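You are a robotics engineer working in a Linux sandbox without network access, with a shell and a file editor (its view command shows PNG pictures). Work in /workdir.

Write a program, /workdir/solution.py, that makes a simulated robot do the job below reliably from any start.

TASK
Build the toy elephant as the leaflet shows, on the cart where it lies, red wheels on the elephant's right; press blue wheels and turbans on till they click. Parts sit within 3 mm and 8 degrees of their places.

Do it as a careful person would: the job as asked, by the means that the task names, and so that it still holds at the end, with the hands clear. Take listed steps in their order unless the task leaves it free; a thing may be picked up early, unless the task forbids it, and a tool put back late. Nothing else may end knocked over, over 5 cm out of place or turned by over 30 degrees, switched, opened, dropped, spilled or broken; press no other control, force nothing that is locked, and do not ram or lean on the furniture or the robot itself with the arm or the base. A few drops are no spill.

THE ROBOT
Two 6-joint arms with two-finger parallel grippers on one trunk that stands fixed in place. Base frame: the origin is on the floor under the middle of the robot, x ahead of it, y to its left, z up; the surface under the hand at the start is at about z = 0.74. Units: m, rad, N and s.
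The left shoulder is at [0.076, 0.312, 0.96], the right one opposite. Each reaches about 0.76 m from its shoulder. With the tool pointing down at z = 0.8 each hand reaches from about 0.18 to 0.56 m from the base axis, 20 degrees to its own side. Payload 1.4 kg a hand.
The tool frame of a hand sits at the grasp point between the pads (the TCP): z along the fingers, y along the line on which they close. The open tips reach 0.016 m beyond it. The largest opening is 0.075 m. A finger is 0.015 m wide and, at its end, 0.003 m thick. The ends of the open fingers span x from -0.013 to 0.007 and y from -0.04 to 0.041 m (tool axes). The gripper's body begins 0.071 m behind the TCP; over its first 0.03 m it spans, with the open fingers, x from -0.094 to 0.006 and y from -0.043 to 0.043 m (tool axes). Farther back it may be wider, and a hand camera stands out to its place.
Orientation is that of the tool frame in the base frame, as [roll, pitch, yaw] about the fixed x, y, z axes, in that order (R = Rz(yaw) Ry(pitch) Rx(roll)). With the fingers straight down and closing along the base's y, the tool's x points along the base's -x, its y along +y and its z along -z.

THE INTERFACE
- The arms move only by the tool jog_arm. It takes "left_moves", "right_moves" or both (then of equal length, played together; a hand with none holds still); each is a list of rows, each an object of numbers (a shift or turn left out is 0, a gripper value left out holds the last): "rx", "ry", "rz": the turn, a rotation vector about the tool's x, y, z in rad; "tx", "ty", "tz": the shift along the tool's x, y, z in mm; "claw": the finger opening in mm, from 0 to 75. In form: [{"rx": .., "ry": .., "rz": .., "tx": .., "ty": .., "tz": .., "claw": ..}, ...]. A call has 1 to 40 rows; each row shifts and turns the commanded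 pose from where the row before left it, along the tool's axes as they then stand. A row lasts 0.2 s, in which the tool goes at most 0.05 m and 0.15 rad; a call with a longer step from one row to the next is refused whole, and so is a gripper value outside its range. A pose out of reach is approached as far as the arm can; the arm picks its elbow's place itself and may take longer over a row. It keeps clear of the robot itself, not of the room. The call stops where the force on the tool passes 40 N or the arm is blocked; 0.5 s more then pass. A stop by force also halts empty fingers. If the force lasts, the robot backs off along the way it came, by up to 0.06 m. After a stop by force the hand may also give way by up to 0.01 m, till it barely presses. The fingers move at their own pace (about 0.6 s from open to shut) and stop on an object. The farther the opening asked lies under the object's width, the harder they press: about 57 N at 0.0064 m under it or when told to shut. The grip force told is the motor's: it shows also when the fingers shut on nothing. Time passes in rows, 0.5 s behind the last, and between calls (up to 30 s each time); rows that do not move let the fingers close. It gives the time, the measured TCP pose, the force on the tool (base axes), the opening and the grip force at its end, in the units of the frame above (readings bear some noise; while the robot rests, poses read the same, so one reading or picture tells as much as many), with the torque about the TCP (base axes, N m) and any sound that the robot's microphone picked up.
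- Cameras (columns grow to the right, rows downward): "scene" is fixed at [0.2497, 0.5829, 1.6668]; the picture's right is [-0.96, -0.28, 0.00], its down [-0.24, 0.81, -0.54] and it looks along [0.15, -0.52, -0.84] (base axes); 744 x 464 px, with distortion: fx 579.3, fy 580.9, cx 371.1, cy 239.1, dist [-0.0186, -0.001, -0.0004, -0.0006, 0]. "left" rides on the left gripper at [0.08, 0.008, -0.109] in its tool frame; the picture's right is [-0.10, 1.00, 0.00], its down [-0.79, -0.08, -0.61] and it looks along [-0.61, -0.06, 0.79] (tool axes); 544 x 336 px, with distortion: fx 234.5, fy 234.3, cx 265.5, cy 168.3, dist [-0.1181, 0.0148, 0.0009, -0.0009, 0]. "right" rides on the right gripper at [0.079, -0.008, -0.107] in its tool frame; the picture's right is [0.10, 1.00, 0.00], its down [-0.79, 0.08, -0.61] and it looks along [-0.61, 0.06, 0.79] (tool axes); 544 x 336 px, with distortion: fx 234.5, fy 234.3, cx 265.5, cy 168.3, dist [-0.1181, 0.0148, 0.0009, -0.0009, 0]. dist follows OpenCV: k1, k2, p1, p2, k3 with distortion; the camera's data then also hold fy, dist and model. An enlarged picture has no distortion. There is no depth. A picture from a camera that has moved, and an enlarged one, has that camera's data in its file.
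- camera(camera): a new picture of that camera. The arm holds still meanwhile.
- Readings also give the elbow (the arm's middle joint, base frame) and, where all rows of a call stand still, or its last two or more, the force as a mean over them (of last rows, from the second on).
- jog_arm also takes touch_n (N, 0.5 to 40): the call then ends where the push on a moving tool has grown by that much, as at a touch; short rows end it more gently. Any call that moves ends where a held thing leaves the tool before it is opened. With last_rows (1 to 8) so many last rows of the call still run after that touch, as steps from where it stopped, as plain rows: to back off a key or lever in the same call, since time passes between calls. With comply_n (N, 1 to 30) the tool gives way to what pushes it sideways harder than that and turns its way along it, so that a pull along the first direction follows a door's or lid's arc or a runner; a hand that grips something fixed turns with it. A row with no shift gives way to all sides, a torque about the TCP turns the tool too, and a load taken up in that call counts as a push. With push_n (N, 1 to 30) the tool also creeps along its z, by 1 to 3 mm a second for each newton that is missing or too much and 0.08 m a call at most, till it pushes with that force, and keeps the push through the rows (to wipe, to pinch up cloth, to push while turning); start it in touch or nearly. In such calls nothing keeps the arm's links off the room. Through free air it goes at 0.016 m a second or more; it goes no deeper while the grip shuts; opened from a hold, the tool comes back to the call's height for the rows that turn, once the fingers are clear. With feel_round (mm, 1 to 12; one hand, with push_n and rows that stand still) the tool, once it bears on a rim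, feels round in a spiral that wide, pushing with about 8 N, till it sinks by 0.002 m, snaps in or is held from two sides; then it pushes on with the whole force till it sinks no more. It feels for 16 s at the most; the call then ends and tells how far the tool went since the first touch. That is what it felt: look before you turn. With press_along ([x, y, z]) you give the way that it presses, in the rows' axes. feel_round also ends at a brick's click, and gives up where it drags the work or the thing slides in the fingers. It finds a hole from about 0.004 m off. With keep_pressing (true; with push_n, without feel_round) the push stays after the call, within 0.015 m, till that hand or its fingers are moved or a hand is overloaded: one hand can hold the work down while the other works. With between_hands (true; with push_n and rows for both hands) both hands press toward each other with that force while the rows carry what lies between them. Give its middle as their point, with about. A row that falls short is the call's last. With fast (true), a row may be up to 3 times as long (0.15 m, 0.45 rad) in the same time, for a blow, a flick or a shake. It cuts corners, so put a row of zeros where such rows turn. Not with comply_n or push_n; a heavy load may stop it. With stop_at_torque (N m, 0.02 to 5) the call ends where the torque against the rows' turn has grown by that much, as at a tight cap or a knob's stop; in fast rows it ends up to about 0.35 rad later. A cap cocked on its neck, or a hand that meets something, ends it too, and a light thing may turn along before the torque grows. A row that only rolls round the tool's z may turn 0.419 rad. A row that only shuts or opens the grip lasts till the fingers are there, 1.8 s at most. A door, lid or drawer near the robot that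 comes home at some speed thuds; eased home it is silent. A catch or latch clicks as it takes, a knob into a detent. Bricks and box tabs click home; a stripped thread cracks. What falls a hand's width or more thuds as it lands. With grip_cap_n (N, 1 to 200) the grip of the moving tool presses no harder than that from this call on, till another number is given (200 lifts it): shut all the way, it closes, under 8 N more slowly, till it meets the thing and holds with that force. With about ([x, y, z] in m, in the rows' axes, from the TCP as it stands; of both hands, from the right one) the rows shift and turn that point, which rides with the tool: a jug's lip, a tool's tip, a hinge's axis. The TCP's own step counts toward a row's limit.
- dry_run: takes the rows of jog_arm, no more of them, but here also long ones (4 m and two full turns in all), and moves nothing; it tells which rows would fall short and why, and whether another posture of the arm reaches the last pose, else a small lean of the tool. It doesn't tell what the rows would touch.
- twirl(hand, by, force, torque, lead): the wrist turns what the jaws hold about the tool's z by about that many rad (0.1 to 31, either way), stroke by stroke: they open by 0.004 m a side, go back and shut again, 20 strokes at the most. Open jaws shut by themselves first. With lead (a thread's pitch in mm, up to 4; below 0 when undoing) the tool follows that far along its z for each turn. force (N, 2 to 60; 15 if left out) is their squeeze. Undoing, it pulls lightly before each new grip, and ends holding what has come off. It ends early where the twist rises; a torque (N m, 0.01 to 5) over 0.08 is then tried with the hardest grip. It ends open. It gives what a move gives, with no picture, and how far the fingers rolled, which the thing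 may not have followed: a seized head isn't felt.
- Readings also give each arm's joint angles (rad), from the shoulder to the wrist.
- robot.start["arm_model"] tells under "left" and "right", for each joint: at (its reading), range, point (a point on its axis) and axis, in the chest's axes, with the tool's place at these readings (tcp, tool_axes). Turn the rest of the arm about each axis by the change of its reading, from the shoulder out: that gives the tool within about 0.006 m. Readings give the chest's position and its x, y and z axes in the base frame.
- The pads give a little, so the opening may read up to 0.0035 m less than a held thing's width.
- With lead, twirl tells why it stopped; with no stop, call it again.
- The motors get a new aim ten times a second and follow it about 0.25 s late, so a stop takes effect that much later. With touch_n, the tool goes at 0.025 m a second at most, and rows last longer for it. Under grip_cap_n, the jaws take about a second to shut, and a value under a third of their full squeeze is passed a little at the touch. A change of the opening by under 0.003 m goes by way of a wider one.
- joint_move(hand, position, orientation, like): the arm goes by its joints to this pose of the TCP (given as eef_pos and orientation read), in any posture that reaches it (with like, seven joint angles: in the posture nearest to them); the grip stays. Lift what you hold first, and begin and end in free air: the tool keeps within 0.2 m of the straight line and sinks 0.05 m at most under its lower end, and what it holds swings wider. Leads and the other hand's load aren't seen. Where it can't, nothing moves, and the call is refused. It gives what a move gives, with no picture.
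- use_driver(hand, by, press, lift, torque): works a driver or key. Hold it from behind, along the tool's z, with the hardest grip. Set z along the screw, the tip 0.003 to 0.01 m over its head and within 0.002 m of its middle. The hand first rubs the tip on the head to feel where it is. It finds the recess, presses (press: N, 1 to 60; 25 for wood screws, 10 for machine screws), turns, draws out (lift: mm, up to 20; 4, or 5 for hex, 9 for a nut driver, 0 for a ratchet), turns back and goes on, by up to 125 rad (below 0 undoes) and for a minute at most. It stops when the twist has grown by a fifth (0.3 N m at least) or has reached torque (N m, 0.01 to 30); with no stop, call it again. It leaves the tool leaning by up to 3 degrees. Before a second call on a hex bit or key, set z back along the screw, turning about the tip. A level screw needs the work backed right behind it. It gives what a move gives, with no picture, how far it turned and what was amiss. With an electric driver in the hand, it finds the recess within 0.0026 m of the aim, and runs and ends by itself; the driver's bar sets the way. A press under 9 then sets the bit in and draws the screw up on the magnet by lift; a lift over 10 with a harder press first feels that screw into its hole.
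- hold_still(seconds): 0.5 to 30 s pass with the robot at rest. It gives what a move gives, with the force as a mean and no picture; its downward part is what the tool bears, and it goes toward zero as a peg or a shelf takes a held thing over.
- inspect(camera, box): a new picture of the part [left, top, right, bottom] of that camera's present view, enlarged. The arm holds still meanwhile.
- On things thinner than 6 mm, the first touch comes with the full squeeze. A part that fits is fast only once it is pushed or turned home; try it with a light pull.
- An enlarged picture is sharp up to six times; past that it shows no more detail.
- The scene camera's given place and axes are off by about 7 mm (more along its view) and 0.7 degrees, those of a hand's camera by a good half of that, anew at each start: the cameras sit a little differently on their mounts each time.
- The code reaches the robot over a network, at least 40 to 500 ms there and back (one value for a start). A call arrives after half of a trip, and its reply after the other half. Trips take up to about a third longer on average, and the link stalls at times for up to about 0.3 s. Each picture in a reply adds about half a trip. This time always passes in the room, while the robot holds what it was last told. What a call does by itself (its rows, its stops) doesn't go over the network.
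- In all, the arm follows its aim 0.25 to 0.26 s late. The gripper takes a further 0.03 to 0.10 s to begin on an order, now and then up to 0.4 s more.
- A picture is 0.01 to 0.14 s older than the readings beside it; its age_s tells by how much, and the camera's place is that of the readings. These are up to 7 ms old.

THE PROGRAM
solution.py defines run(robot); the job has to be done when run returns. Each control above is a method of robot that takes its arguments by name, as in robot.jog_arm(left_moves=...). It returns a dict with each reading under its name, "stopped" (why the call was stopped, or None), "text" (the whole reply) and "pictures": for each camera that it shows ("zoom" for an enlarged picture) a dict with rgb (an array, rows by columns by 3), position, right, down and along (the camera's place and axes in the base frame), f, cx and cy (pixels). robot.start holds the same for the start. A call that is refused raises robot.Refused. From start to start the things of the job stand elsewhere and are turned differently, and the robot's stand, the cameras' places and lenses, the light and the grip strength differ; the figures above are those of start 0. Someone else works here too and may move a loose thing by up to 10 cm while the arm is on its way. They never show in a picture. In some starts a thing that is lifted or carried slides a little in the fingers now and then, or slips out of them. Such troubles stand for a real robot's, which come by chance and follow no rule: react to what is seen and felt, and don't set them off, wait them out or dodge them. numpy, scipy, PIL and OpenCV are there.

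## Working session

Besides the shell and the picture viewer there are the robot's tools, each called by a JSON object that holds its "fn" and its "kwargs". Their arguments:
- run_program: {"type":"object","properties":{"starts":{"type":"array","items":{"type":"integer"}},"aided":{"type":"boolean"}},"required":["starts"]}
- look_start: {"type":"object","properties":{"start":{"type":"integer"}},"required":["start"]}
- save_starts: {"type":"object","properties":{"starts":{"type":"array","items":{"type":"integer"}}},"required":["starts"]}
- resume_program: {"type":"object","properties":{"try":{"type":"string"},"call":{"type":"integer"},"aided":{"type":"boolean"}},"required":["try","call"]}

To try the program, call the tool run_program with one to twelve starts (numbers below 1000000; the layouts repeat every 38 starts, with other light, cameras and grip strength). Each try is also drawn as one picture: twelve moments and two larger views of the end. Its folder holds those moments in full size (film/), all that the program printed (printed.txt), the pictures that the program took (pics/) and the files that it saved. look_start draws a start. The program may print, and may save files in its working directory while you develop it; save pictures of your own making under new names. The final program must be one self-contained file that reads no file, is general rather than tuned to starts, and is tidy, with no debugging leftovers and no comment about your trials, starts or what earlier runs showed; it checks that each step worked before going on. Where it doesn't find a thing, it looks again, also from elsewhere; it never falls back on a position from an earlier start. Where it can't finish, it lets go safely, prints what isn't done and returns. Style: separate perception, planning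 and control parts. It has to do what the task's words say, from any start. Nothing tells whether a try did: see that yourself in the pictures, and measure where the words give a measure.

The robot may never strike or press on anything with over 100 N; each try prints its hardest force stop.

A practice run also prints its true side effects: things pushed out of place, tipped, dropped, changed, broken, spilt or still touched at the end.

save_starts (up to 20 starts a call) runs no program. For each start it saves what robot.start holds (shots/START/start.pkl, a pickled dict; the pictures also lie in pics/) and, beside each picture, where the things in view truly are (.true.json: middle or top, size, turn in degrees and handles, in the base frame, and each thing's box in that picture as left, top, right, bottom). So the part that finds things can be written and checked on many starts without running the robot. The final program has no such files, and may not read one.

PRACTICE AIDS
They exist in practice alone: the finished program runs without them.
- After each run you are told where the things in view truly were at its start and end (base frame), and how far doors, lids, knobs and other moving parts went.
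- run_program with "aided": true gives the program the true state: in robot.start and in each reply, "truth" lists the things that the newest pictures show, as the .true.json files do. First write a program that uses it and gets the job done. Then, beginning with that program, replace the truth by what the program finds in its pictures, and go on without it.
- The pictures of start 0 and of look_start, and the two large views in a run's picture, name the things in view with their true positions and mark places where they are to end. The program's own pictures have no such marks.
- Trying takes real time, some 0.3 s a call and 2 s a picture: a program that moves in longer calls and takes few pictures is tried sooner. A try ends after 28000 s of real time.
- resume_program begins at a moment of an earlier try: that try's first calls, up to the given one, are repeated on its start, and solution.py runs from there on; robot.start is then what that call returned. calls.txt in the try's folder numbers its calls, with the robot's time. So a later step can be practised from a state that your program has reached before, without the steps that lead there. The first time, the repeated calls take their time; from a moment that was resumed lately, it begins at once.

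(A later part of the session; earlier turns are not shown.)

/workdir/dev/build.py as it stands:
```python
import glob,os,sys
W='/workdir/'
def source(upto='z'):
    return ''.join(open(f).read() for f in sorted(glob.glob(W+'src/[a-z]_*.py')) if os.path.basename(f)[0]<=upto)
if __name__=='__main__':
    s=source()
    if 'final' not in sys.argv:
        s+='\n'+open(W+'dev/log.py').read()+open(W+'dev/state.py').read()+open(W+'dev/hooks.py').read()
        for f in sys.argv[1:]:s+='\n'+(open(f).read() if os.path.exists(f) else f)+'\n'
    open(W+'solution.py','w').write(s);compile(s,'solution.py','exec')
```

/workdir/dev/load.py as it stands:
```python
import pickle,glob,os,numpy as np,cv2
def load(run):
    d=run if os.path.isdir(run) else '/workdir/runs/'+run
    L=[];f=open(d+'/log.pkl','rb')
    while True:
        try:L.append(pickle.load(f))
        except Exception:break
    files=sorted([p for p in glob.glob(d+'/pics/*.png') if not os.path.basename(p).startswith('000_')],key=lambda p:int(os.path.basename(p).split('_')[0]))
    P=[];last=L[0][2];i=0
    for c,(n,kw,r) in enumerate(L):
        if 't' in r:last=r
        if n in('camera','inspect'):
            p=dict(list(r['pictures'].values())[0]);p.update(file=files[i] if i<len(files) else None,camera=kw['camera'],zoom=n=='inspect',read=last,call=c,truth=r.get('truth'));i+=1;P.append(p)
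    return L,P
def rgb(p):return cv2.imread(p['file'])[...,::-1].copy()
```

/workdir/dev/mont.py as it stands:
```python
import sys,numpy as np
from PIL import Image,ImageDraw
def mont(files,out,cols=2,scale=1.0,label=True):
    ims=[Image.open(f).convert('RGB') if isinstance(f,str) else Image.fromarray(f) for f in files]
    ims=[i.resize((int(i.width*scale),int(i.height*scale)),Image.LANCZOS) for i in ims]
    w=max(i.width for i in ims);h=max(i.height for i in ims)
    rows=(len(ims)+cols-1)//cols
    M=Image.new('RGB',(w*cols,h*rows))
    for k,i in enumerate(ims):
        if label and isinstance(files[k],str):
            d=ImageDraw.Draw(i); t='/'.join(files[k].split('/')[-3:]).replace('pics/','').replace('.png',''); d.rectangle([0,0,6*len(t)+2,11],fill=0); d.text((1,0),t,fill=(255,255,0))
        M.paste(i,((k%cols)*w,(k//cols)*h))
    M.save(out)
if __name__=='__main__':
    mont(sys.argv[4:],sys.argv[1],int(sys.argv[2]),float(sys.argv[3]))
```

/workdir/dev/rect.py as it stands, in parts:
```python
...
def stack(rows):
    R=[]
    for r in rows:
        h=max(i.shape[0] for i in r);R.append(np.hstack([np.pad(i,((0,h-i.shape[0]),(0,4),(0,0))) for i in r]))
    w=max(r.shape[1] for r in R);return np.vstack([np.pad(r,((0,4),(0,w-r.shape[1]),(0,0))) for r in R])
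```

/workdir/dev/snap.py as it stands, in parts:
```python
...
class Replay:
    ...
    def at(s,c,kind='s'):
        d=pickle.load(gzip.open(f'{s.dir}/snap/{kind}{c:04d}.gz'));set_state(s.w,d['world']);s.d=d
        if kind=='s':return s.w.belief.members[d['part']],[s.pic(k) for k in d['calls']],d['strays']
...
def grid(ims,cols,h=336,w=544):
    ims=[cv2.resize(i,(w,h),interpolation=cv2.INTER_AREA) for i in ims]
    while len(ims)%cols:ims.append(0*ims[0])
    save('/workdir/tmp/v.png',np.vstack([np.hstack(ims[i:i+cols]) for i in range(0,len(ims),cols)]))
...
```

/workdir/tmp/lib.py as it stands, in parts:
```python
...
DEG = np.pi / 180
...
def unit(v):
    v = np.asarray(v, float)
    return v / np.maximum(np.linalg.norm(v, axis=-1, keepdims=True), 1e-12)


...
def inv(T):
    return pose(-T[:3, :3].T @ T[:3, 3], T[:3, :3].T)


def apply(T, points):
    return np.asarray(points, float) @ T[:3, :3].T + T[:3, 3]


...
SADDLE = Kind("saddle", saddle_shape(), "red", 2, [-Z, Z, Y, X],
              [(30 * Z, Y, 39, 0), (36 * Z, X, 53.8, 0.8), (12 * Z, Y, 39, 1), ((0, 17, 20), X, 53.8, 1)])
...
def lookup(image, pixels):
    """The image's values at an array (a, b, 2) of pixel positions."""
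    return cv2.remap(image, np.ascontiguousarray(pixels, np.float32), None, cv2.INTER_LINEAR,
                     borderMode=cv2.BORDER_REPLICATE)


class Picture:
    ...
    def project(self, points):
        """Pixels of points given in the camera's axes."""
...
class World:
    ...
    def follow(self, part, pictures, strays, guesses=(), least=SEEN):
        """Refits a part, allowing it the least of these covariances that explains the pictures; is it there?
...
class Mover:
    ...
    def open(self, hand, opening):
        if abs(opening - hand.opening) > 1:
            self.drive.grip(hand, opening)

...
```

```bash
cd /workdir && cat src/a_geometry.py; cat dev/snap.py dev/t43.py dev/t49.py dev/t50.py dev/ed.py dev/state.py dev/log.py
```

```text
"""Builds the toy elephant on its cart with two arms.

Perception lays the edges of the kit's known shapes on the pictures and keeps one belief about the cameras, the
arms' errors and the parts. Planning picks grips, regrasps and paths that are in reach and clear. Control moves
the soft arms by that belief, and the builder checks each step of the leaflet before it takes the next.
"""
from collections import Counter
from contextlib import suppress
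from functools import cache, cached_property, reduce
from itertools import pairwise, product

import cv2
import numpy as np
from scipy.sparse.csgraph import dijkstra
from scipy.spatial import ConvexHull, cKDTree
from scipy.spatial.transform import Rotation

# ======================================================================
# Geometry and kinematics (lengths in mm, angles in rad)
# ======================================================================

X, Y, Z = np.eye(3)
DEG = np.pi / 180
TABLE = 740.0
HANDS = ("left", "right")
SIDE = {"left": 1.0, "right": -1.0}


def unit(v):
    v = np.asarray(v, float)
    return v / np.maximum(np.linalg.norm(v, axis=-1, keepdims=True), 1e-12)


def norm(v):
    return float(np.linalg.norm(v))


def wrap(angle):
    return (angle + np.pi) % (2 * np.pi) - np.pi


def rot(vector):
    return cv2.Rodrigues(np.asarray(vector, float))[0]


def rotvec(R):
    return Rotation.from_matrix(R).as_rotvec()


def pose(p=(0, 0, 0), R=None):
    T = np.eye(4)
    T[:3, 3] = p
    if R is not None:
        T[:3, :3] = R
    return T


def turn(vector, about=(0, 0, 0)):
    R = rot(vector)
    return pose(about - R @ np.asarray(about, float), R)


def inv(T):
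    return pose(-T[:3, :3].T @ T[:3, 3], T[:3, :3].T)


def apply(T, points):
    return np.asarray(points, float) @ T[:3, :3].T + T[:3, 3]


def shifted(T, shift):
    return pose(shift) @ T


def nudged(T, step):
    """T moved by step[:3] and turned by step[3:] about its own origin, in the parent's axes."""
    return pose(T[:3, 3] + step[:3], rot(step[3:]) @ T[:3, :3])


def gap(A, B):
    """The step that nudges B onto A."""
    return np.r_[A[:3, 3] - B[:3, 3], rotvec(A[:3, :3] @ B[:3, :3].T)]


def apart(A, B):
    """About how far the points of a small part lie apart between two poses."""
    return norm(gap(A, B) * np.repeat([1, 30], 3))


def tool_axes(along, camera_side):
    """Tool orientation with the fingers pointing `along` and the camera toward `camera_side`."""
    z = unit(along)
    x = unit(camera_side - z * (z @ camera_side))
    return np.column_stack([x, np.cross(z, x), z])


def pointing(along):
    """Some orientation whose z axis lies along this direction."""
    return tool_axes(along, X if abs(unit(along)[0]) < 0.9 else Z)


def rz(a):
    c, s = np.cos(a), np.sin(a)
    return np.array([[c, -s, 0], [s, c, 0], [0, 0, 1.0]])


def ry(a):
    c, s = np.cos(a), np.sin(a)
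    return np.array([[c, 0, s], [0, 1.0, 0], [-s, 0, c]])


def rx(a):
    c, s = np.cos(a), np.sin(a)
    return np.array([[1.0, 0, 0], [0, c, -s], [0, s, c]])


class Kinematics:
    """Closed-form kinematics of one arm; six joint angles, as read without the idle third one."""

    LOW = np.array([-2.583, -1.535, 0.5, -1.535, 0.035, -2.059])
    HIGH = np.array([3.019, 2.059, 3.054, 1.535, 3.106, 2.059])
    UPPER, FORE, FORE_BEND = 264.0, np.hypot(245, 60), np.arctan2(60, 245)
    WRIST, REACH, OFFSET = 74.0, 166.3, 44.0
    FLANGE = np.array([[0, 0, 1.0], [0, 1, 0], [-1, 0, 0]])

    def __init__(self, hand):
        self.side = SIDE[hand]
        self.base = np.array([60.0, 300 * self.side, 960])

    def chain(self, q):
        """Tool pose, a point on each joint's axis, and the axes."""
        s = self.side
        R1 = rz(-s * q[0])
        shoulder = self.base + 20 * R1[:, 0]
        elbow = shoulder + self.UPPER * (R1 @ ry(q[1]))[:, 2]
        pitch = q[1] + q[2] - np.pi / 2
        fore = elbow + self.FORE * (R1 @ ry(pitch - self.FORE_BEND))[:, 0]
        R4 = R1 @ ry(pitch + q[3])
        wrist = fore + self.WRIST * R4[:, 0]
        R = R4 @ rz(s * (q[4] - np.pi / 2)) @ rx(-s * q[5]) @ self.FLANGE
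        T = pose(wrist + self.REACH * R[:, 2] + self.OFFSET * R[:, 0], R)
        points = np.array([self.base, shoulder, elbow, fore, wrist, wrist])
        axes = np.array([-s * Z, R1[:, 1], R1[:, 1], R1[:, 1], s * R4[:, 2], -s * R[:, 2]])
        return T, points, axes

    def forward(self, q):
        return self.chain(q)[0]

    def jacobian(self, q):
        T, points, axes = self.chain(q)
        return np.vstack([np.cross(axes, T[:3, 3] - points).T, axes.T])

    def gravity(self, q):
        """The torque (N m) that the arm's own weight puts on each joint."""
        T, points, axes = self.chain(q)
        centres = np.array([points[1:3].mean(0), points[2:4].mean(0), *(points[4] + np.outer((0, 35, 85), T[:3, 2]))])
        weights = np.outer((1.47, 0.98, 0.47, 0.4, 0.5), -9.81e-3 * Z)
        return np.array([axes[j] @ np.cross(centres - points[j], weights)[max(j - 1, 0):].sum(0) for j in range(6)])

    def inverse(self, T):
        """Joint angles for one tool pose or many; the arm comes out straight where a pose is too far."""
        s = self.side
        w = T[..., :3, 3] - self.REACH * T[..., :3, 2] - self.OFFSET * T[..., :3, 0] - self.base
        yaw = np.arctan2(w[..., 1], w[..., 0])
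        cos, sin = np.cos(yaw)[..., None], np.sin(yaw)[..., None]
        ahead, aside = cos * T[..., 0, :3] + sin * T[..., 1, :3], cos * T[..., 1, :3] - sin * T[..., 0, :3]
        pitch = np.arctan2(-T[..., 2, 2], ahead[..., 2])
        swing = np.arcsin(np.clip(aside[..., 2], -1, 1))
        roll = np.arctan2(aside[..., 0], aside[..., 1])
        r = np.hypot(w[..., 0], w[..., 1]) - 20 - self.WRIST * np.cos(pitch)
        h = w[..., 2] + self.WRIST * np.sin(pitch)
        bend = np.arccos(np.clip((r * r + h * h - self.UPPER ** 2 - self.FORE ** 2) / (2 * self.UPPER * self.FORE), -1, 1))
        shoulder = np.arctan2(r, h) - np.arctan2(self.FORE * np.sin(bend), self.UPPER + self.FORE * np.cos(bend))
        elbow = bend + self.FORE_BEND
        wrist = wrap(pitch - shoulder - elbow + np.pi / 2)
        return np.stack([-s * yaw, shoulder, elbow, wrist, np.pi / 2 + s * swing, -s * roll], -1)

    def margin(self, q):
        """How far the joints stay inside their ranges; below 0 the pose is out of reach."""
        return np.minimum(q - self.LOW, self.HIGH - q).min(-1)

    def limited(self, q, margin):
        return np.clip(q, self.LOW + margin, self.HIGH - margin)

    def sweep(self, q, other):
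        """About how far the fastest point of the hand travels between two sets of joint angles."""
        motion = self.jacobian((q + other) / 2) @ (other - q)
        return norm(motion[:3]) + 140 * norm(motion[3:])
from off import *
import gzip
exec(open('/workdir/dev/state.py').read())
class Replay:
    def __init__(s,run):
        s.dir='/workdir/runs/'+run;L,P=load(run);s.P={p['call']:p for p in P};s.L=L
        s.start=dict(L[0][2]);s.start['pictures']={k:dict(v,rgb=cv2.imread(f'{s.dir}/pics/000_{k}.png')[...,::-1]) for k,v in s.start['pictures'].items()}
        s.w=World(s);s.calls=sorted(int(f[-7:-3]) for f in glob.glob(s.dir+'/snap/s*'))
    def pic(s,c):
        p=s.P[c];return Picture(dict(p,rgb=rgb(p)),s.w.scene if p['camera']=='scene' else s.w.hands[p['camera']].camera)
    def at(s,c,kind='s'):
        d=pickle.load(gzip.open(f'{s.dir}/snap/{kind}{c:04d}.gz'));set_state(s.w,d['world']);s.d=d
        if kind=='s':return s.w.belief.members[d['part']],[s.pic(k) for k in d['calls']],d['strays']
def sheet(w,pics,part=None,sc=1,raw=False):
    views=w.belief.predict(pics,w.present(),[part] if part else w.things(),np.zeros(len(w.belief.P)))
    for f,o,J in views:o.search(3);o.evidence(np.zeros(6),0)
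    return [im for p in pics for im in ([overlay(p,[],sc)] if raw else [])+[overlay(p,views,sc)]]
def grid(ims,cols,h=336,w=544):
    ims=[cv2.resize(i,(w,h),interpolation=cv2.INTER_AREA) for i in ims]
    while len(ims)%cols:ims.append(0*ims[0])
    save('/workdir/tmp/v.png',np.vstack([np.hstack(ims[i:i+cols]) for i in range(0,len(ims),cols)]))
def pose_at(r,c):
    """belief of the last snapshot before c, arms as read at c"""
    r.at(max(k for k in r.calls if k<=c));w=r.w
    rep=next(r.L[j][2] for j in range(c,0,-1) if 'left_eef_pos' in r.L[j][2])
    for h in w.hands.values():h.read(h.kinematics.inverse(tool_reading(rep,h.name)),np.zeros(6),1e3*rep[h.name+'_gripper_width'])
    return w
from snap import *
np.set_printoptions(precision=1,suppress=True,linewidth=200)
F=[];_f=World.fit
def f2(s,*a):F.append(_f(s,*a));return F[-1]
World.fit=f2
_TN={'axle':'axle','wheel':'blue wheel','elephant':'wooden elephant'}
def err(p,truth):
    c=[np.array(t['centre'])*1e3 for t in truth if 'centre' in t and t['name'].endswith(_TN.get(p.kind.name,p.kind.name))]
    return min((p.centre-x for x in c),key=norm) if c else ''
ims=[];R={}
for a in sys.argv[1:]:
    run,c,*g=a.split(":");r=R[run]=R.get(run) or Replay(run)
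    G=[r.at(int(k))[0].T for k in g];p,pics,st=r.at(int(c));F.clear();ok=r.w.follow(p,pics,st,G)
    print(a,p.kind.name,ok,' / '.join(' '.join(f'{o.picture.mount.name[0]}{o.support:.2f}x{len(o.points)}' for o in f.outlines(p))+f' ={f.accord(*r.w.family(p)):.2f}' for f in F),err(p,r.d['truth']),'cart',err(r.w.cart,r.d['truth']),p.T[:3,3])
    ims+=sheet(r.w,pics[:2],None,2,False)
grid(ims[:8],2,372,600)
from off import *
C=[(a,r,z) for a in (10,35,55,75,90,105,120) for r,z in ((270,60),(200,20))]
print(C);A=[]
for n in list(range(20))+list(range(38,58))+list(range(76,96)):
    r=Still(n);w=world_of(r)
    tw=true_world(n%38);tw.scene.T=w.scene.T;eye=w.scene.T
    pts=np.array(list(product(np.arange(230,660,60),np.arange(-350,500,50),(760,))),float);rays=unit(pts-eye[:3,3])
    h=tw.hands['left' if eye[1,3]>0 else 'right'];row=[]
    for a,rr,z in C:
        out=rz(SIDE[h.name]*a*DEG)@X;T=pose(h.kinematics.base+rr*out+z*Z,tool_axes(0.3*out-Z,-out))
        row.append(np.mean(Stage(None,eye,h.body(T,75)).cast(rays)[0]>=0))
        if n==0:print(np.degrees(h.joints(T)).round(),round(h.margin(T),2))
    A.append(row)
    if n%3==0:print(n,eye[:3,3].round(),(100*np.array(row)).round().astype(int))
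A=np.array(A);print(A.mean(0),A.max(0))
for k in (8,10,12,14):print(k,A[:,:k].min(1).mean(),A[:,:k].min(1).max(),A[:,2:k].min(1).mean(),A[:,2:k].min(1).max())
from off import *
w=true_world(14)
for p in w.parts:
    if w.lies_loose(p):p.known=False
e=[p for p in w.parts if p.kind is EARS][0];h=w.hands['right'];G=grips(EARS);held=np.array([g.T for g in G])
for bx,by in ((540,-20),(540,130)):
  for yaw in (0,8,16,24,32):
    w.bench.T=pose((bx,by,740));row=[]
    for tilt in (0,3,6,9):
        pl=Place(EARS,e.pose,Clutter(w,[e]));best=(np.inf,)
        for s,u in product((1,-1),repeat=2):
            pl.variants=turn(u*yaw*DEG*Z,apply(pl.T,40*Z))@turn(s*tilt*DEG*pl.T[:3,0],apply(pl.T,40*Z))@pl.T@EARS.symmetries;pl.stances={}
            c=pl.options(h,held)[1].min(1)
            for i in np.argsort(c):
                if c[i]>=best[0]:break
                st=pl.stance(h,G[i])
                if st.cost<best[0]:best=(st.cost,h.joints(st.tool)[2]/DEG,lean(st.tool))
        row.append('/'.join(f'{v:.1f}' for v in best))
    print(bx,by,yaw,row)
def sub(f,a,b,n=1):
    import glob
    f=glob.glob('/workdir/src/'+f+'_*.py')[0] if len(f)==1 else f
    s=open(f).read();assert s.count(a)>=1,('missing',f,a);assert n==0 or s.count(a)==n,('count',s.count(a),a);open(f,'w').write(s.replace(a,b))
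def between(f,a,b,new):
    import glob
    f=glob.glob('/workdir/src/'+f+'_*.py')[0] if len(f)==1 else f
    s=open(f).read();i=s.index(a);j=s.index(b,i+1) if b else len(s);open(f,'w').write(s[:i]+new+s[j:])

def get_state(w):
    M=w.belief.members;S=[]
    for m in M:
        d={k:v for k,v in vars(m).items() if k in('T','errors','q','load','slack','known','opening','approved')}
        for k in('parent','held'):
            if hasattr(m,k):d[k]=None if getattr(m,k) is None else M.index(getattr(m,k))
        if hasattr(m,'site'):d['site']=m.site and m.site.name
        if isinstance(m,Hand):d['fixed']=[f.T for f in m.fingers+m.links]
        S.append(d)
    import copy
    return copy.deepcopy((w.belief.P,S))
def set_state(w,state):
    import copy
    P,S=copy.deepcopy(state);M=w.belief.members
    for m,d in zip(M,S):
        if len(d.get('errors',()))==24:
            i=m.slots.start+18;d['errors']=np.insert(d['errors'],[18]*6,0);P=np.insert(np.insert(P,[i]*6,0,0),[i]*6,0,1);P[i:i+6,i:i+6]=np.diag(m.SPREAD[18:24]**2)
    w.belief.P=np.pad(P,(0,len(w.belief.P)-len(P)))
    for m,d in zip(M,S):
        for k,v in d.items():
            if k in('parent','held'):v=None if v is None else M[v]
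            if k=='site':v=next((s for s in SITES if s.name==v),None)
            if k=='fixed':
                for f,T in zip(m.fingers+m.links,v):f.T=T
            else:setattr(m,k,v)
        m.memo=None
import pickle as _pk
class Logged:
    def __init__(s,robot):
        s._r=robot;s.start=robot.start;s.Refused=robot.Refused
        s._f=open('log.pkl','wb');s._w('start',{},robot.start)
    def _w(s,n,kw,r):
        d=dict(r)
        d['pictures']={k:{a:b for a,b in v.items() if a!='rgb'} for k,v in r.get('pictures',{}).items()}
        _pk.dump((n,kw,d),s._f);s._f.flush()
    def __getattr__(s,n):
        f=getattr(s._r,n)
        def g(**kw):
            r=f(**kw);s._w(n,kw,r);return r
        return g
```

```bash
cd /workdir && cp -r src tmp/src_026 && cd dev && cat off.py && timeout 500 python t49.py
```

```text
import os;os.environ['OPENBLAS_NUM_THREADS']='1'
import sys,json,pickle,time,glob;sys.path[:0]=['/workdir/dev']
from load import *
import build
open('/workdir/tmp/lib.py','w').write(build.source())
exec(compile(build.source(),'/workdir/tmp/lib.py','exec'),globals())
from mont import mont
np.set_printoptions(precision=2,suppress=True,linewidth=200)
KINDS={k.name:k for k in (CART,AXLE,WHEEL,ELEPHANT,EARS,SADDLE,SEAT,RIDER,GUARD,TURBAN,PARASOL)}
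def save(f,im):cv2.imwrite(f,im[...,::-1])
def truths(n):
    T={}
    for f in glob.glob(f'/workdir/shots/{n}/pics/*.true.json'):
        for t in json.load(open(f))['things']:
            if 'centre' in t:T[t['name'],tuple(t['centre'])]=t
    return list(T.values())
def overlay(pic,views,sc=1):
    im=cv2.resize(np.clip(pic.rgb,0,255).astype(np.uint8),None,fx=sc,fy=sc,interpolation=cv2.INTER_CUBIC)
    for f,o,J in views:
        if o.picture is not pic:continue
        w=getattr(o,'weights',np.zeros(len(o.pixels)))
        for u,k in zip(o.pixels,w):
            cv2.circle(im,tuple(int(v) for v in np.round(((u+.5)*sc-.5)*16)),14,(0,255,0) if k>.5 else (255,0,255),-1,cv2.LINE_AA,4)
    return im
class Still:
    """fake robot: start pictures only; zooms are resampled crops"""
    def __init__(s,n):s.start=pickle.load(open(f'/workdir/shots/{n}/start.pkl','rb'));s.n=0
    def camera(s,camera):return s.start
    def inspect(s,camera,box):
        s.n+=1;p=s.start['pictures'][camera];k=min(2.5,p['rgb'].shape[1]/(box[2]-box[0]))
        im=cv2.resize(np.asarray(p['rgb'])[box[1]:box[3],box[0]:box[2]],None,fx=k,fy=k,interpolation=cv2.INTER_CUBIC)
        return {'pictures':{'zoom':dict(p,rgb=im,f=p['f']*k,fy=p['fy']*k,cx=(p['cx']-box[0])*k,cy=(p['cy']-box[1])*k)}}
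def world_of(r):
    w=World(r)
    for n,h in w.hands.items():h.read(h.kinematics.inverse(tool_reading(r.start,n)),np.zeros(6),75)
    return w
def true_world(n,rng=None):
    rng=rng or np.random.default_rng(n);w=world_of(Still(n));tr=truths(n)
    e=[t for t in tr if 'ears' in t['name']][0]['centre'];C=np.array([e[0]*1e3-100,e[1]*1e3+187,740]);w.bench.T=pose(C);w.leaflet.T=pickle.load(open('/workdir/dev/leaflets.pkl','rb'))[n]
    for p in w.parts:
        if p.known:continue
        t=[t for t in tr if t['name'].endswith(p.kind.name)][0];tr.remove(t);c=np.array(t['centre'])*1e3-C
        p.T=pose((*c[:2],0),rz(rng.uniform(0,7) if p.kind is PARASOL else t['yaw']*DEG))@p.kind.rests[0][0];p.known=True
    return w
def put_hand(h,T,o=None):h.read(h.exact_joints(T),np.zeros(6),h.opening if o is None else o)
def lean(T):return np.arccos(-T[2,2])/DEG*(1 if T[2,0]<0 else -1)
class FakePic(Picture):
    def __init__(s,f,W=480,H=360):
        super().__init__(dict(rgb=np.zeros((H,W,3)),f=f,cx=W/2,cy=H/2),None)
def render(w,bodies,at,az,el,dist=700,f=800):
    out=rz(az*DEG)@ry(-el*DEG)@X;R=tool_axes(-out,np.cross(Z,out));eye=pose(at+dist*out,R);p=FakePic(f)
    st=Stage(p,eye,[(t.shape,t.pose) for t in w.things()]+[b for body in bodies for b in body])
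    u,v=np.meshgrid(np.arange(480),np.arange(360));rays=p.rays(np.c_[u.ravel(),v.ravel()].astype(float))@R.T
    c=np.vstack([st.cast(rays[i:i+20000])[1] for i in range(0,len(rays),20000)])
    return (255*(c/255)**.7).reshape(360,480,3).astype(np.uint8)
[(10, 270, 60), (10, 200, 20), (35, 270, 60), (35, 200, 20), (55, 270, 60), (55, 200, 20), (75, 270, 60), (75, 200, 20), (90, 270, 60), (90, 200, 20), (105, 270, 60), (105, 200, 20), (120, 270, 60), (120, 200, 20)]
[-10.  -5. 100.  68.  90.   0.] 0.34
[-10. -21. 122.  63.  90.   0.] 0.43
[-35.  -5. 100.  68.  91.   0.] 0.34
[-35. -21. 122.  63.  91.   0.] 0.43
[-54.  -5. 100.  68.  91.   0.] 0.34
[-54. -21. 122.  63.  91.   0.] 0.43
[-74.  -5. 100.  68.  91.   0.] 0.34
[-74. -22. 122.  63.  91.   1.] 0.43
[-89.  -6. 100.  68.  91.   0.] 0.34
[-89. -22. 122.  63.  91.   1.] 0.43
[-104.   -6.  100.   68.   91.    0.] 0.34
[-104.  -22.  122.   63.   91.    1.] 0.43
[-119.   -6.  100.   69.   91.    0.] 0.34
[-119.  -22.  122.   63.   91.    0.] 0.43
0 [ 250.  583. 1667.] [26 16 19  9  1  1  0  0  0  0  0  0  0  0]
3 [ 224. 1050. 1572.] [21 23 35 24 21  7  0  0  0  0  0  0  0  0]
6 [  23.   72. 1791.] [5 5 0 0 0 0 0 0 0 0 0 1 0 2]
9 [ 166. -109. 1847.] [0 1 0 0 0 0 0 0 0 0 0 0 0 0]
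12 [ 173.  720. 1374.] [32 36 51 58 76 28  2  0  0  0  0  0  0  0]
15 [-106. -385. 1692.] [30 24 22 18 18 15 15 15 14 18 12 18 13 20]
18 [ 140. -295. 1809.] [9 7 0 0 0 0 0 0 0 0 0 0 0 0]
39 [ 227.  778. 1433.] [28 33 60 31 30  7  0  0  0  0  0  0  0  0]
42 [  -8. 1116. 1628.] [19 25 31 35 46 32 32 18  4  1  0  0  0  0]
45 [ 252.  685. 1400.] [38 37 66 27 18  3  0  0  0  0  0  0  0  0]
48 [  -4.  789. 1423.] [16 30 22 41 49 62 77 50 37 16  1  1  1  2]
51 [  91.  697. 1512.] [46 49 68 47 60 29 15  6  0  0  0  0  0  1]
54 [  20.  808. 1425.] [17 29 26 44 53 56 71 38 19  9  0  0  0  1]
57 [ 139.  697. 1424.] [29 43 61 52 79 34 10  0  0  0  0  0  0  0]
78 [ 152.  235. 1788.] [15 12  1  2  0  0  0  0  0  0  0  0  0  0]
81 [-132. -674. 1973.] [31 24 29 20 21 15 13 11 10  9  6  8  4  7]
84 [ 116.  664. 1580.] [56 37 51 28 28 15  3  0  0  0  0  0  0  0]
87 [ 175. -694. 1422.] [43 53 79 50 61 18  0  0  0  0  0  0  0  0]
90 [ 106. -541. 1656.] [35 24 21 13  6  4  0  0  0  0  0  0  0  0]
93 [  -7.  935. 1689.] [38 40 56 38 47 32 28 16  5  1  1  1  1  3]
[0.28 0.26 0.35 0.27 0.3  0.18 0.13 0.07 0.04 0.02 0.01 0.01 0.   0.01] [0.62 0.6  0.79 0.79 0.82 0.68 0.85 0.65 0.82 0.47 0.15 0.18 0.13 0.2 ]
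8 0.03958333333333333 0.23529411764705882 0.0480392156862745 0.2647058823529412
10 0.015196078431372547 0.16176470588235295 0.01629901960784314 0.22058823529411764
12 0.005392156862745097 0.125 0.005392156862745097 0.125
14 0.004411764705882353 0.125 0.004411764705882353 0.125
```

```bash
cd /workdir && python - <<'E'
import cv2,numpy as np
ims=[cv2.imread(f'shots/{n}/pics/000_scene.png') for n in (42,81,93,15)]
ims=[cv2.resize(i,(744,464)) for i in ims]
cv2.imwrite('tmp/v.png',np.vstack([np.hstack(ims[:2]),np.hstack(ims[2:])]))
E
ls runs/026_start6 | head -30; ls runs/026_start6/film
```

```text
calls.txt
film
film.png
log.pkl
pics
printed.txt
snap
solution.py
trace.txt
v0004_obs.jpg
v0018_obs.jpg
v0020_obs.jpg
v0024_obs.jpg
v0026_obs.jpg
v0030_guard.jpg
v0035_axle.jpg
v0041_axle.jpg
v0045_axle.jpg
v0049_axle.jpg
v0052_axle.jpg
v0057_axle.jpg
v0075_axle.jpg
v0081_axle.jpg
v0084_rider.jpg
v0086_guard.jpg
v0091_axle.jpg
v0095_axle.jpg
v0099_axle.jpg
v0103_axle.jpg
v0107_axle.jpg
00_0s.png
01_43s.png
02_109s.png
03_172s.png
04_258s.png
05_398s.png
06_541s.png
07_636s.png
08_744s.png
09_797s.png
10_1041s.png
11_1184s.png
```

View /workdir/tmp/v.png

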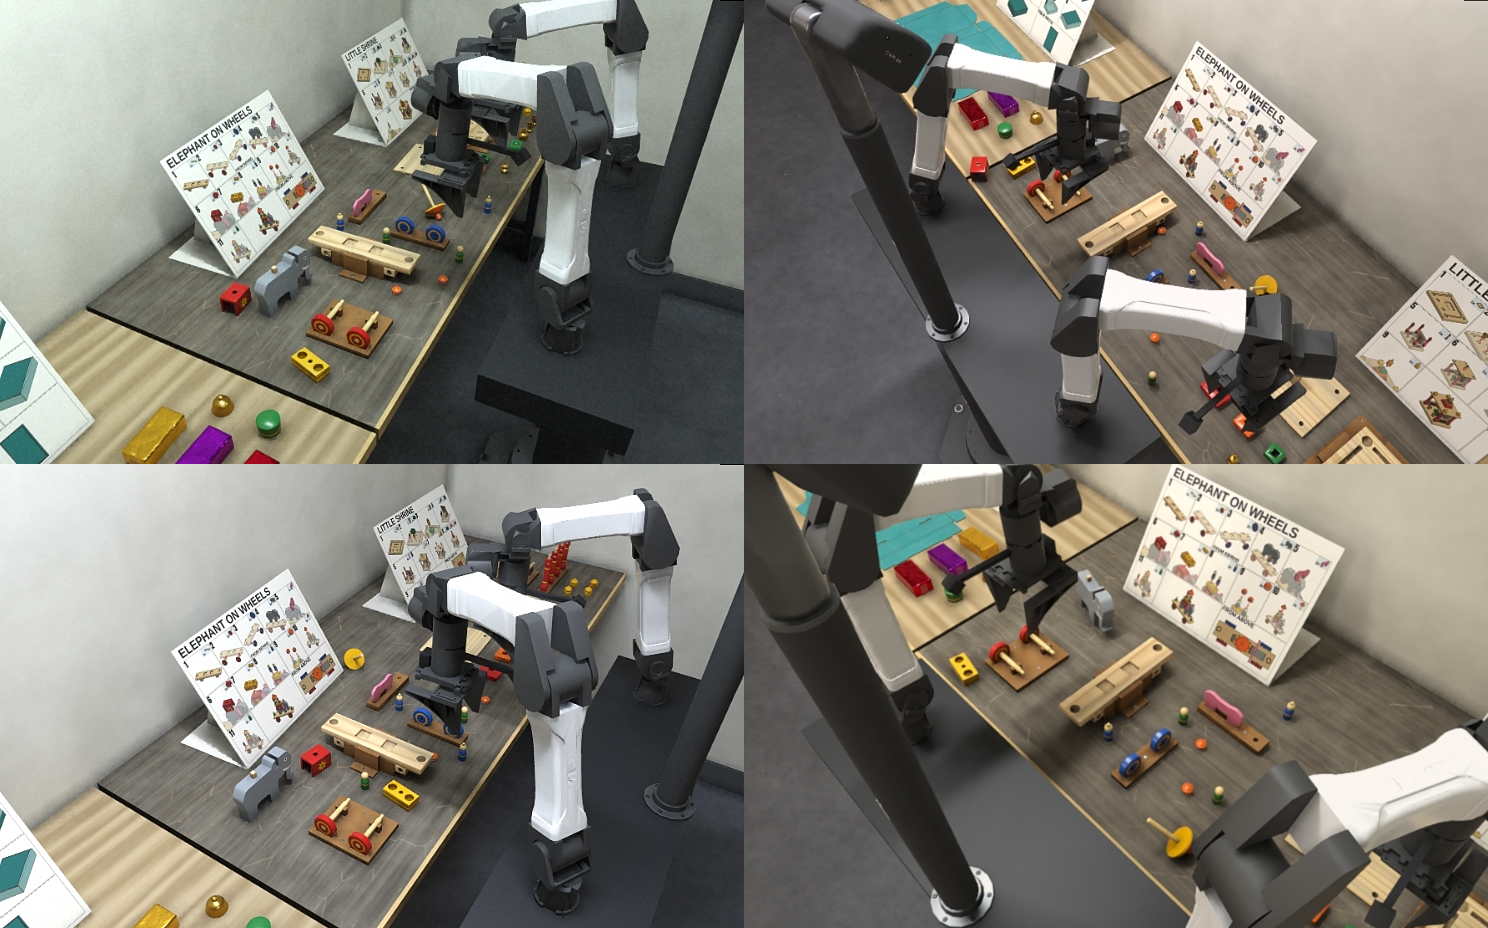

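```bash
cd /workdir && cat src/b_solids.py | sed -n 1,140p; cat dev/sh.py; grep -n "saddle" runs/026_start6/trace.txt | cut -c1-170 | head -30
```

```text
# ======================================================================
# Solids: ray casting, edges and surface points
# ======================================================================

PAINTS = {
    "table": (110, 105, 96), "pine": (250, 220, 175), "beech": (250, 220, 160), "brown": (160, 115, 70),
    "red": (215, 35, 30), "blue": (35, 80, 175), "yellow": (240, 195, 35), "orange": (240, 110, 35),
    "pink": (240, 135, 170), "green": (30, 115, 55), "grey": (170, 180, 190), "white": (240, 232, 215),
    "black": (48, 48, 50), "paper": (255, 250, 240),
}
PAINT = {name: i for i, name in enumerate(PAINTS)}
COLOURS = np.array(list(PAINTS.values()), float)
CREASE = np.cos(32 * DEG)


def evenly(first, last, step):
    return np.linspace(first, last, int(np.ceil(abs(last - first) / step)) + 1)


def spread(A, B, step):
    """Evenly spaced points on the segments from A to B, with their directions."""
    length = np.linalg.norm(B - A, axis=1)
    ends = np.cumsum(length)
    if not len(ends) or ends[-1] < 1e-6:
        return np.zeros((0, 3)), np.zeros((0, 3))
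    count = int(ends[-1] / step) + 1
    at = (np.arange(count) + 0.487) * ends[-1] / count
    i = np.searchsorted(ends, at)
    way = (B - A)[i] / length[i, None]
    return B[i] - way * (ends[i] - at)[:, None], way


class Solid:
    """A body with its own axes T in a part's frame. hit(), edges() and surface() work in its own axes."""

    def bound(self, points, T):
        self.T = np.eye(4) if T is None else T
        self.corners = apply(self.T, points)
        self.centre = (self.corners.min(0) + self.corners.max(0)) / 2
        self.radius = np.linalg.norm(self.corners - self.centre, axis=1).max() + 0.3


class Prism(Solid):
    """Outlines in the xy plane (the first is the rim, the others holes), drawn out from z0 to z1."""

    def __init__(self, loops, z0, z1, paint, T=None):
        loops = [np.asarray(loop, float) for loop in loops]
        self.A = np.vstack(loops)
        self.E = np.vstack([np.roll(loop, -1, 0) - loop for loop in loops])
        self.before = np.vstack([loop - np.roll(loop, 1, 0) for loop in loops])
        self.sharp = (unit(self.E) * unit(self.before)).sum(1) < CREASE
        self.walls = unit(np.c_[self.E[:, 1], -self.E[:, 0], np.zeros(len(self.E))])
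        self.z0, self.z1, self.paint = min(z0, z1), max(z0, z1), PAINT[paint]
        self.low, self.high = (np.c_[self.A, np.full(len(self.A), z)] for z in (self.z0, self.z1))
        self.bound(np.vstack([self.low, self.high]), T)

    def hit(self, eye, rays):
        E, w = self.E, self.A - eye[:2]
        scale = 1 / (rays[:, :2] @ np.array([E[:, 1], -E[:, 0]]) + 1e-15)
        t = (w[:, 0] * E[:, 1] - w[:, 1] * E[:, 0]) * scale
        s = (rays[:, :2] @ np.array([-w[:, 1], w[:, 0]])) * scale
        crosses = (s >= 0) & (s < 1)
        caps = (np.array([self.z0, self.z1]) - eye[2]) / (rays[:, 2:] + 1e-15)
        first, last = np.maximum(caps.min(1), 0)[:, None], caps.max(1)[:, None]
        crosses &= t > first
        on_cap = (crosses.sum(1) % 2 == 1) & (first[:, 0] > 0)
        t = np.where(crosses & (t < last), t, np.inf)
        wall = t.argmin(1)
        depth = np.where(on_cap, first[:, 0], t[np.arange(len(t)), wall])
        return depth, np.where(on_cap[:, None], Z, self.walls[wall]), np.full(len(t), self.paint)

    def edges(self, eye, step):
        w = self.A - eye[:2]
        facing = [w[:, 0] * e[:, 1] > w[:, 1] * e[:, 0] for e in (self.E, self.before)]
        upright = self.sharp | (facing[0] != facing[1])
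        E = np.c_[self.E, np.zeros(len(w))]
        return spread(np.vstack([self.low, self.high, self.low[upright]]),
                      np.vstack([self.low + E, self.high + E, self.high[upright]]), step)

    def surface(self, step):
        rim = np.vstack([self.low, spread(self.low, self.low + np.c_[self.E, np.zeros(len(self.E))], step)[0]])
        walls = [rim + height * Z for height in evenly(0, self.z1 - self.z0, step)]
        cap = np.array(list(product(*(evenly(a.min(), a.max(), step) for a in self.A.T), [self.z1])))
        eye = np.array([0.01, 0.02, 1e5])
        cap = cap[np.isfinite(self.hit(eye, unit(cap - eye))[0])]
        return np.vstack([*walls, cap])


class Lathe(Solid):
    """A profile of (radius, z[, paint from here on]) turned about z."""

    def __init__(self, profile, T=None):
        self.r, self.z = (np.array([p[i] for p in profile], float) for i in (0, 1))
        paints = []
        for i, p in enumerate(profile[:-1]):
            paints.append(PAINT[p[2]] if len(p) > 2 else paints[-1])
            if abs(self.z[i + 1] - self.z[i]) < 0.045:
                self.z[i + 1] = self.z[i] + 0.008
        self.paints = np.array(paints)
        dr, dz = np.diff(self.r), np.diff(self.z)
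        self.slope = dr / dz
        self.normals = unit(np.c_[dz, -dr])
        bent = (self.normals[1:] * self.normals[:-1]).sum(1) < CREASE
        self.sharp = np.r_[True, bent | (np.diff(self.paints) != 0), True]
        ring = circle(0, 0, 1, 16)
        self.bound(np.vstack([np.c_[r * ring, np.full(16, z)] for r, z in zip(self.r, self.z)]), T)

    def hit(self, eye, rays):
        near = -(rays @ eye)
        start = eye + rays * near[:, None]
        radius = self.r[:-1] + self.slope * (start[:, 2:] - self.z[:-1])
        rate = self.slope * rays[:, 2:]
        a = 1 - rays[:, 2:] ** 2 - rate ** 2 + 1e-15
        b = (start[:, :2] * rays[:, :2]).sum(1)[:, None] - rate * radius
        root = b * b - a * ((start[:, :2] ** 2).sum(1)[:, None] - radius ** 2)
        real, root = root > 0, np.sqrt(np.abs(root))
        best = np.full(a.shape, np.inf)
        for t in ((-b - root) / a, (-b + root) / a):
            z = start[:, 2:] + t * rays[:, 2:]
            best = np.where(real & ((z - self.z[:-1]) * (z - self.z[1:]) <= 0) & (t < best), t, best)
        band = best.argmin(1)
        t = best[np.arange(len(best)), band]
        out = unit(start[:, :2] + np.minimum(t, 1e4)[:, None] * rays[:, :2])
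        return t + near, np.c_[out * self.normals[band, :1], self.normals[band, 1]], self.paints[band]

    def edges(self, eye, step):
        counts = (2 * np.pi * self.r / step).astype(int)
        i = np.repeat(np.arange(len(counts)), counts)
        angle = 2 * np.pi * (np.arange(len(i)) + 0.3) / counts[i]
        c, s = np.cos(angle), np.sin(angle)
        toward = np.c_[c * eye[0] + s * eye[1] - self.r[i], eye[2] - self.z[i]]
        facing = [(toward * self.normals[np.clip(j, 0, len(self.normals) - 1)]).sum(1) > 0 for j in (i - 1, i)]
        keep = self.sharp[i] | (facing[0] != facing[1])
        rings = np.c_[self.r[i] * c, self.r[i] * s, self.z[i]][keep], np.c_[-s, c, 0 * c][keep]
        grazing = (self.r[:-1] + self.slope * (eye[2] - self.z[:-1])) / (np.hypot(*eye[:2]) + 1e-9)
        j = np.flatnonzero(np.abs(grazing) < 1)
        angle = np.arctan2(eye[1], eye[0]) + np.r_[np.arccos(grazing[j]), -np.arccos(grazing[j])]
        A, B = (np.c_[self.r[k] * np.cos(angle), self.r[k] * np.sin(angle), self.z[k]]
import sys,glob,cv2,numpy as np
run=glob.glob('/workdir/runs/'+sys.argv[1])[0];rows=[];W=1850;tiles=[]
for a in sys.argv[2:]:
    for f in sorted(glob.glob(f'{run}/v{int(a):04d}_*.jpg')):
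        im=cv2.imread(f);cv2.putText(im,f.split('/')[-1],(3,14),0,.5,(0,255,255),1);tiles.append(im[:,:W])
row=[]
for t in tiles+[None]:
    if t is None or sum(x.shape[1] for x in row)+t.shape[1]>W:
        r=np.hstack(row);rows.append(r);row=[]
    row.append(t)
w=max(r.shape[1] for r in rows)
cv2.imwrite('/workdir/tmp/v.png',np.vstack([np.pad(r,((0,0),(0,w-r.shape[1]),(0,0))) for r in rows]))
4:[9]  find -> saddle True scene [ 5.4 -1.3 -0.4] [498.4 248.7 759.6] up1.00
157:[321] ADVANCE saddle t=422 real=690 cpu=77
158:[322] next_carry saddle None .
159:[322]  next_carry -> <saddle 0.2 to saddle>
160:[322] take saddle <left c0.1 z[-0.05, -0.33, -0.94] x[ 0.2  0.9 -0.3] at[499.7 248.2 776.7] o57>
161:[330]   follow -> saddle True l0.80x160 r0.74x87 s0.82x78 l0.86x160 / l0.81x160 r0.71x87 s0.81x79 l0.84x160 err[ 6.5 -4.1 -0.3] sd[0.1, 0.11, 0.05]
162:[334]   follow -> saddle True l0.68x160 r0.66x91 / l0.67x160 r0.65x94 err[ 6.4 -4.  -0.3] sd[0.14, 0.19, 0.06]
163:[338]   follow -> saddle True l0.69x160 r0.56x120 / l0.69x160 r0.56x120 err[ 5.3 -4.2  0.1] sd[0.14, 0.22, 0.16] inhand[ 9.8  0.  34.2][-0.34, 0.002, -0.94] w38.6
164:[338] bring <saddle 0.2 to saddle>
166:[344]   follow -> saddle True l0.69x160 s0.81x77 / l0.69x160 s0.85x77 err[ 4.2 -3.7  0.4] sd[0.19, 0.12, 0.22] inhand[ 9.7 -0.  34.1][-0.333, 0.001, -0.943] w38.6
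167:[344] insert <left c0.1 z[0.34, -0.0, -0.94] x[-0.9  0.  -0.3] at[439.1  76.  878.3] o57> saddle
169:[348]   follow -> saddle True l0.69x160 r0.82x105 s0.84x78 / l0.69x160 r0.83x105 s0.84x78 err[ 4.3 -3.5 -0.1] sd[0.14, 0.1, 0.15] inhand[ 9.7 -0.  34.2][-0.335, 0.002
172:[352]   follow -> saddle True l0.61x160 r0.80x103 s0.73x81 / l0.60x160 r0.80x104 s0.74x79 err[ 4.8 -3.6  0.7] sd[0.14, 0.11, 0.15] inhand[ 9.7  0.  34.1][-0.334, 0.00
174:[355]   follow -> saddle True l0.66x160 r0.85x105 s0.78x78 / l0.64x160 r0.84x104 s0.80x79 err[ 4.8 -3.5  0.6] sd[0.14, 0.11, 0.16] inhand[ 9.8  0.1 34.1][-0.334, 0.0,
178:[372]   follow -> saddle True l0.83x106 r0.86x123 s0.70x87 / l0.85x101 r0.88x122 s0.73x92 err[ 4.7 -3.8  0.3] sd[0.15, 0.14, 0.15]
179:[372]  inspect -> saddle 0.19 [-0.   0.6  0.1] [ 0.2  0.1 -0. ]
285:[555]   follow -> saddle True s0.65x93 / s0.67x93 err[ 4.2 -4.   1.3] sd[0.36, 0.19, 0.59]
286:[555]  inspect -> saddle 0.16 [-0.2  0.5  0.1] [ 0.3 -0.1 -0. ]
428:[782]   follow -> saddle True s0.62x88 / s0.68x79 err[ 4.7 -4.   2.2] sd[1.4, 0.24, 2.22]
429:[782]  inspect -> saddle 0.42 [-0.8  0.5  0.9] [ 0.2  3.3 -0. ]
473:[840]   follow -> saddle True s0.61x86 / s0.69x78 err[ 5.2 -4.   2.2] sd[1.59, 0.25, 2.21]
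475:[844]   follow -> saddle True l0.91x86 s0.70x133 l0.91x68 / l0.88x87 s0.65x85 l0.90x69 err[ 4.2 -4.   0.1] sd[0.15, 0.15, 0.23]
476:[844]  inspect -> saddle 0.08 [-0.   0.2  0.1] [-0.2  0.1 -0.1]
```

```bash
cd /workdir && python dev/sh.py 026_start6 330 372
```

```text
(no output)
```

View /workdir/tmp/v.png

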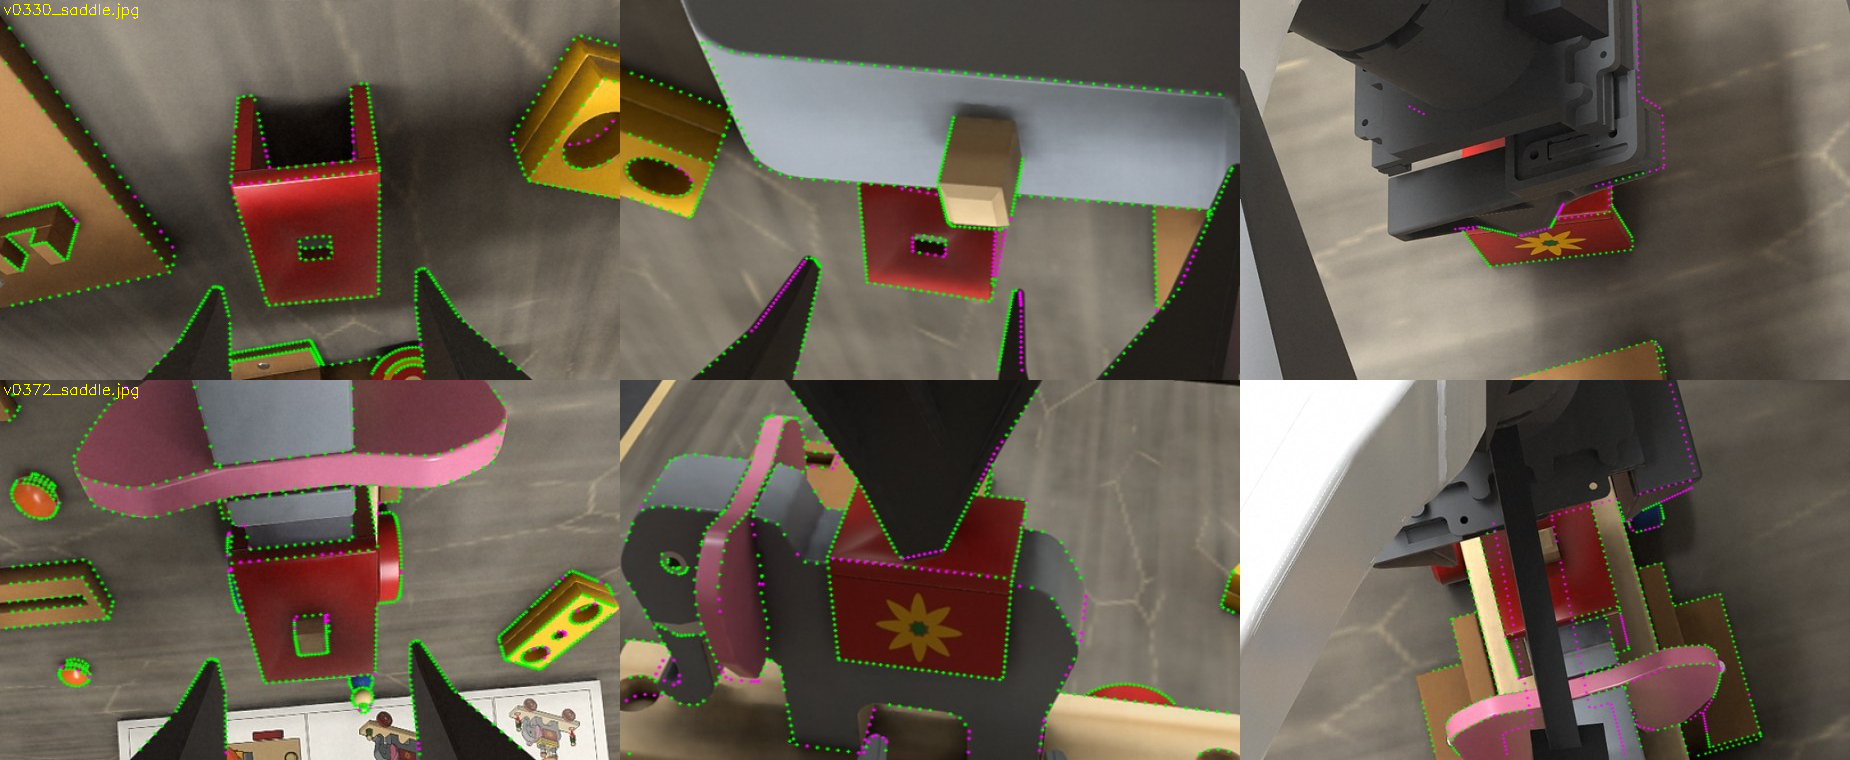

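```bash
cd /workdir && sed -n 140,219p src/b_solids.py && cd dev && cat > t51.py <<'E'
from snap import *
ims=[]
for run,c in (('026_start6',372),('026_start6',352),('026_start12',None),('026_start3',None)):
    r=Replay(run)
    for c in [c] if c else r.calls:
        p,pics,st=r.at(c) if c in (372,352) else (None,None,None)
        if p is None:
            d=pickle.load(gzip.open(f'{r.dir}/snap/s{c:04d}.gz'))
            if r.w.belief.members[d['part']].kind is not SADDLE:continue
            p,pics,st=r.at(c)
        r.w.follow(p,pics,st)
        for pic in pics:
            T=inv(pic.mount.pose)@p.pose;eye=inv(T)[:3,3];s=np.sign(eye[1])
            if abs(unit(eye)[1])<.6:continue
            x,z=np.meshgrid(np.arange(-27,27,.1),np.arange(40,0,-.1));P=np.stack([x,0*x+19.5*s,z],-1)
            im=np.clip(lookup(pic.rgb,pic.project(apply(T,P))),0,255).astype(np.uint8)
            for k in range(-25,26,5):cv2.line(im,(270+10*k,0),(270+10*k,8),(255,255,255))
            for k in range(0,40,5):cv2.line(im,(0,400-10*k),(8,400-10*k),(255,255,255))
            A=np.arange(8)*np.pi/4
            star=[(rr*np.cos(a+d*DEG),14.5+rr*np.sin(a+d*DEG)) for a in A for rr,d in ((5.2,-22.5),(9,-11),(13.5,0),(9,11))]
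            cv2.polylines(im,[np.array([(270+10*x,400-10*z) for x,z in star]).round().astype(np.int32)],True,(0,255,255),1)
            ims.append(im)
grid(ims[:3]+ims[-6:],3,400,540)
E
python t51.py
```

```text
        A, B = (np.c_[self.r[k] * np.cos(angle), self.r[k] * np.sin(angle), self.z[k]]
                for k in (np.r_[j, j], np.r_[j, j] + 1))
        sides = spread(A, B, step)
        return np.vstack([rings[0], sides[0]]), np.vstack([rings[1], sides[1]])

    def surface(self, step):
        line = np.c_[self.r, 0 * self.r, self.z]
        line = np.vstack([line[self.sharp], spread(line[:-1], line[1:], step)[0]])
        rings = [(circle(0, 0, r, int(6 * r / step) + 3), z) for r, _, z in line]
        return np.vstack([np.c_[ring, np.full(len(ring), z)] for ring, z in rings])


class Hull(Solid):
    """The convex hull of some points; plans keep `padding` more room around it."""

    def __init__(self, points, paint="black", padding=0):
        points = np.asarray(points, float)
        hull = ConvexHull(points)
        faces = hull.equations
        self.planes = faces[np.unique(faces.round(4), axis=0, return_index=True)[1]]
        seams = [(f, g, *np.delete(hull.simplices[f], k)) for f, row in enumerate(hull.neighbors)
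                 for k, g in enumerate(row) if f < g and faces[f, :3] @ faces[g, :3] < 0.99999]
        f, g, a, b = np.array(seams).T
        self.beside, self.A, self.B = (faces[f], faces[g]), points[a], points[b]
        self.paint, self.padding = PAINT[paint], padding
        self.bound(points[hull.vertices], None)

    def hit(self, eye, rays):
        rate = rays @ self.planes[:, :3].T + 1e-15
        t = -(self.planes @ np.r_[eye, 1]) / rate
        entry = np.where(rate < 0, t, 0)
        depth = entry.max(1)
        inside = (depth > 0) & (depth < np.where(rate > 0, t, np.inf).min(1))
        return np.where(inside, depth, np.inf), self.planes[entry.argmax(1), :3], np.full(len(t), self.paint)

    def edges(self, eye, step):
        rim = (self.beside[0] @ np.r_[eye, 1] > 0) != (self.beside[1] @ np.r_[eye, 1] > 0)
        return spread(self.A[rim], self.B[rim], step)

    def surface(self, step):
        return np.vstack([self.corners, spread(self.A, self.B, step)[0]])

    @cached_property
    def samples(self):
        return self.surface(25)

    def distance(self, points):
        """A lower bound of each point's distance; below 0 inside."""
        return (points @ self.planes[:, :3].T + self.planes[:, 3]).max(1)


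def circle(x, y, r, sides=24):
    a = 2 * np.pi * (np.arange(sides) + 0.5) / sides
    return np.c_[x + r * np.cos(a), y + r * np.sin(a)]


def oblong(x, y, length, width):
    return np.array([[-1, -1], [1, -1], [1, 1], [-1, 1]]) * [length / 2, width / 2] + [x, y]


def block(x, y, length, width, z0, z1, paint, holes=()):
    return Prism([oblong(x, y, length, width), *holes], z0, z1, paint)


def cutout(loops, y0, y1, paint):
    """Outlines in the xz plane, drawn out along y."""
    return Prism(loops, -y0, -y1, paint, pose(R=rx(np.pi / 2)))


def box_corners(low, high):
    return np.array(list(product(*zip(low, high))), float)


def rod(start, end, radius, paint="black", padding=4):
    ring = np.c_[circle(0, 0, radius, 8), np.zeros(8)] @ pointing(np.subtract(end, start)).T
    return Hull(np.vstack([ring + start, ring + end]), paint, padding)


def surface_points(shape, step):
    return np.vstack([apply(solid.T, solid.surface(step)) for solid in shape])
```

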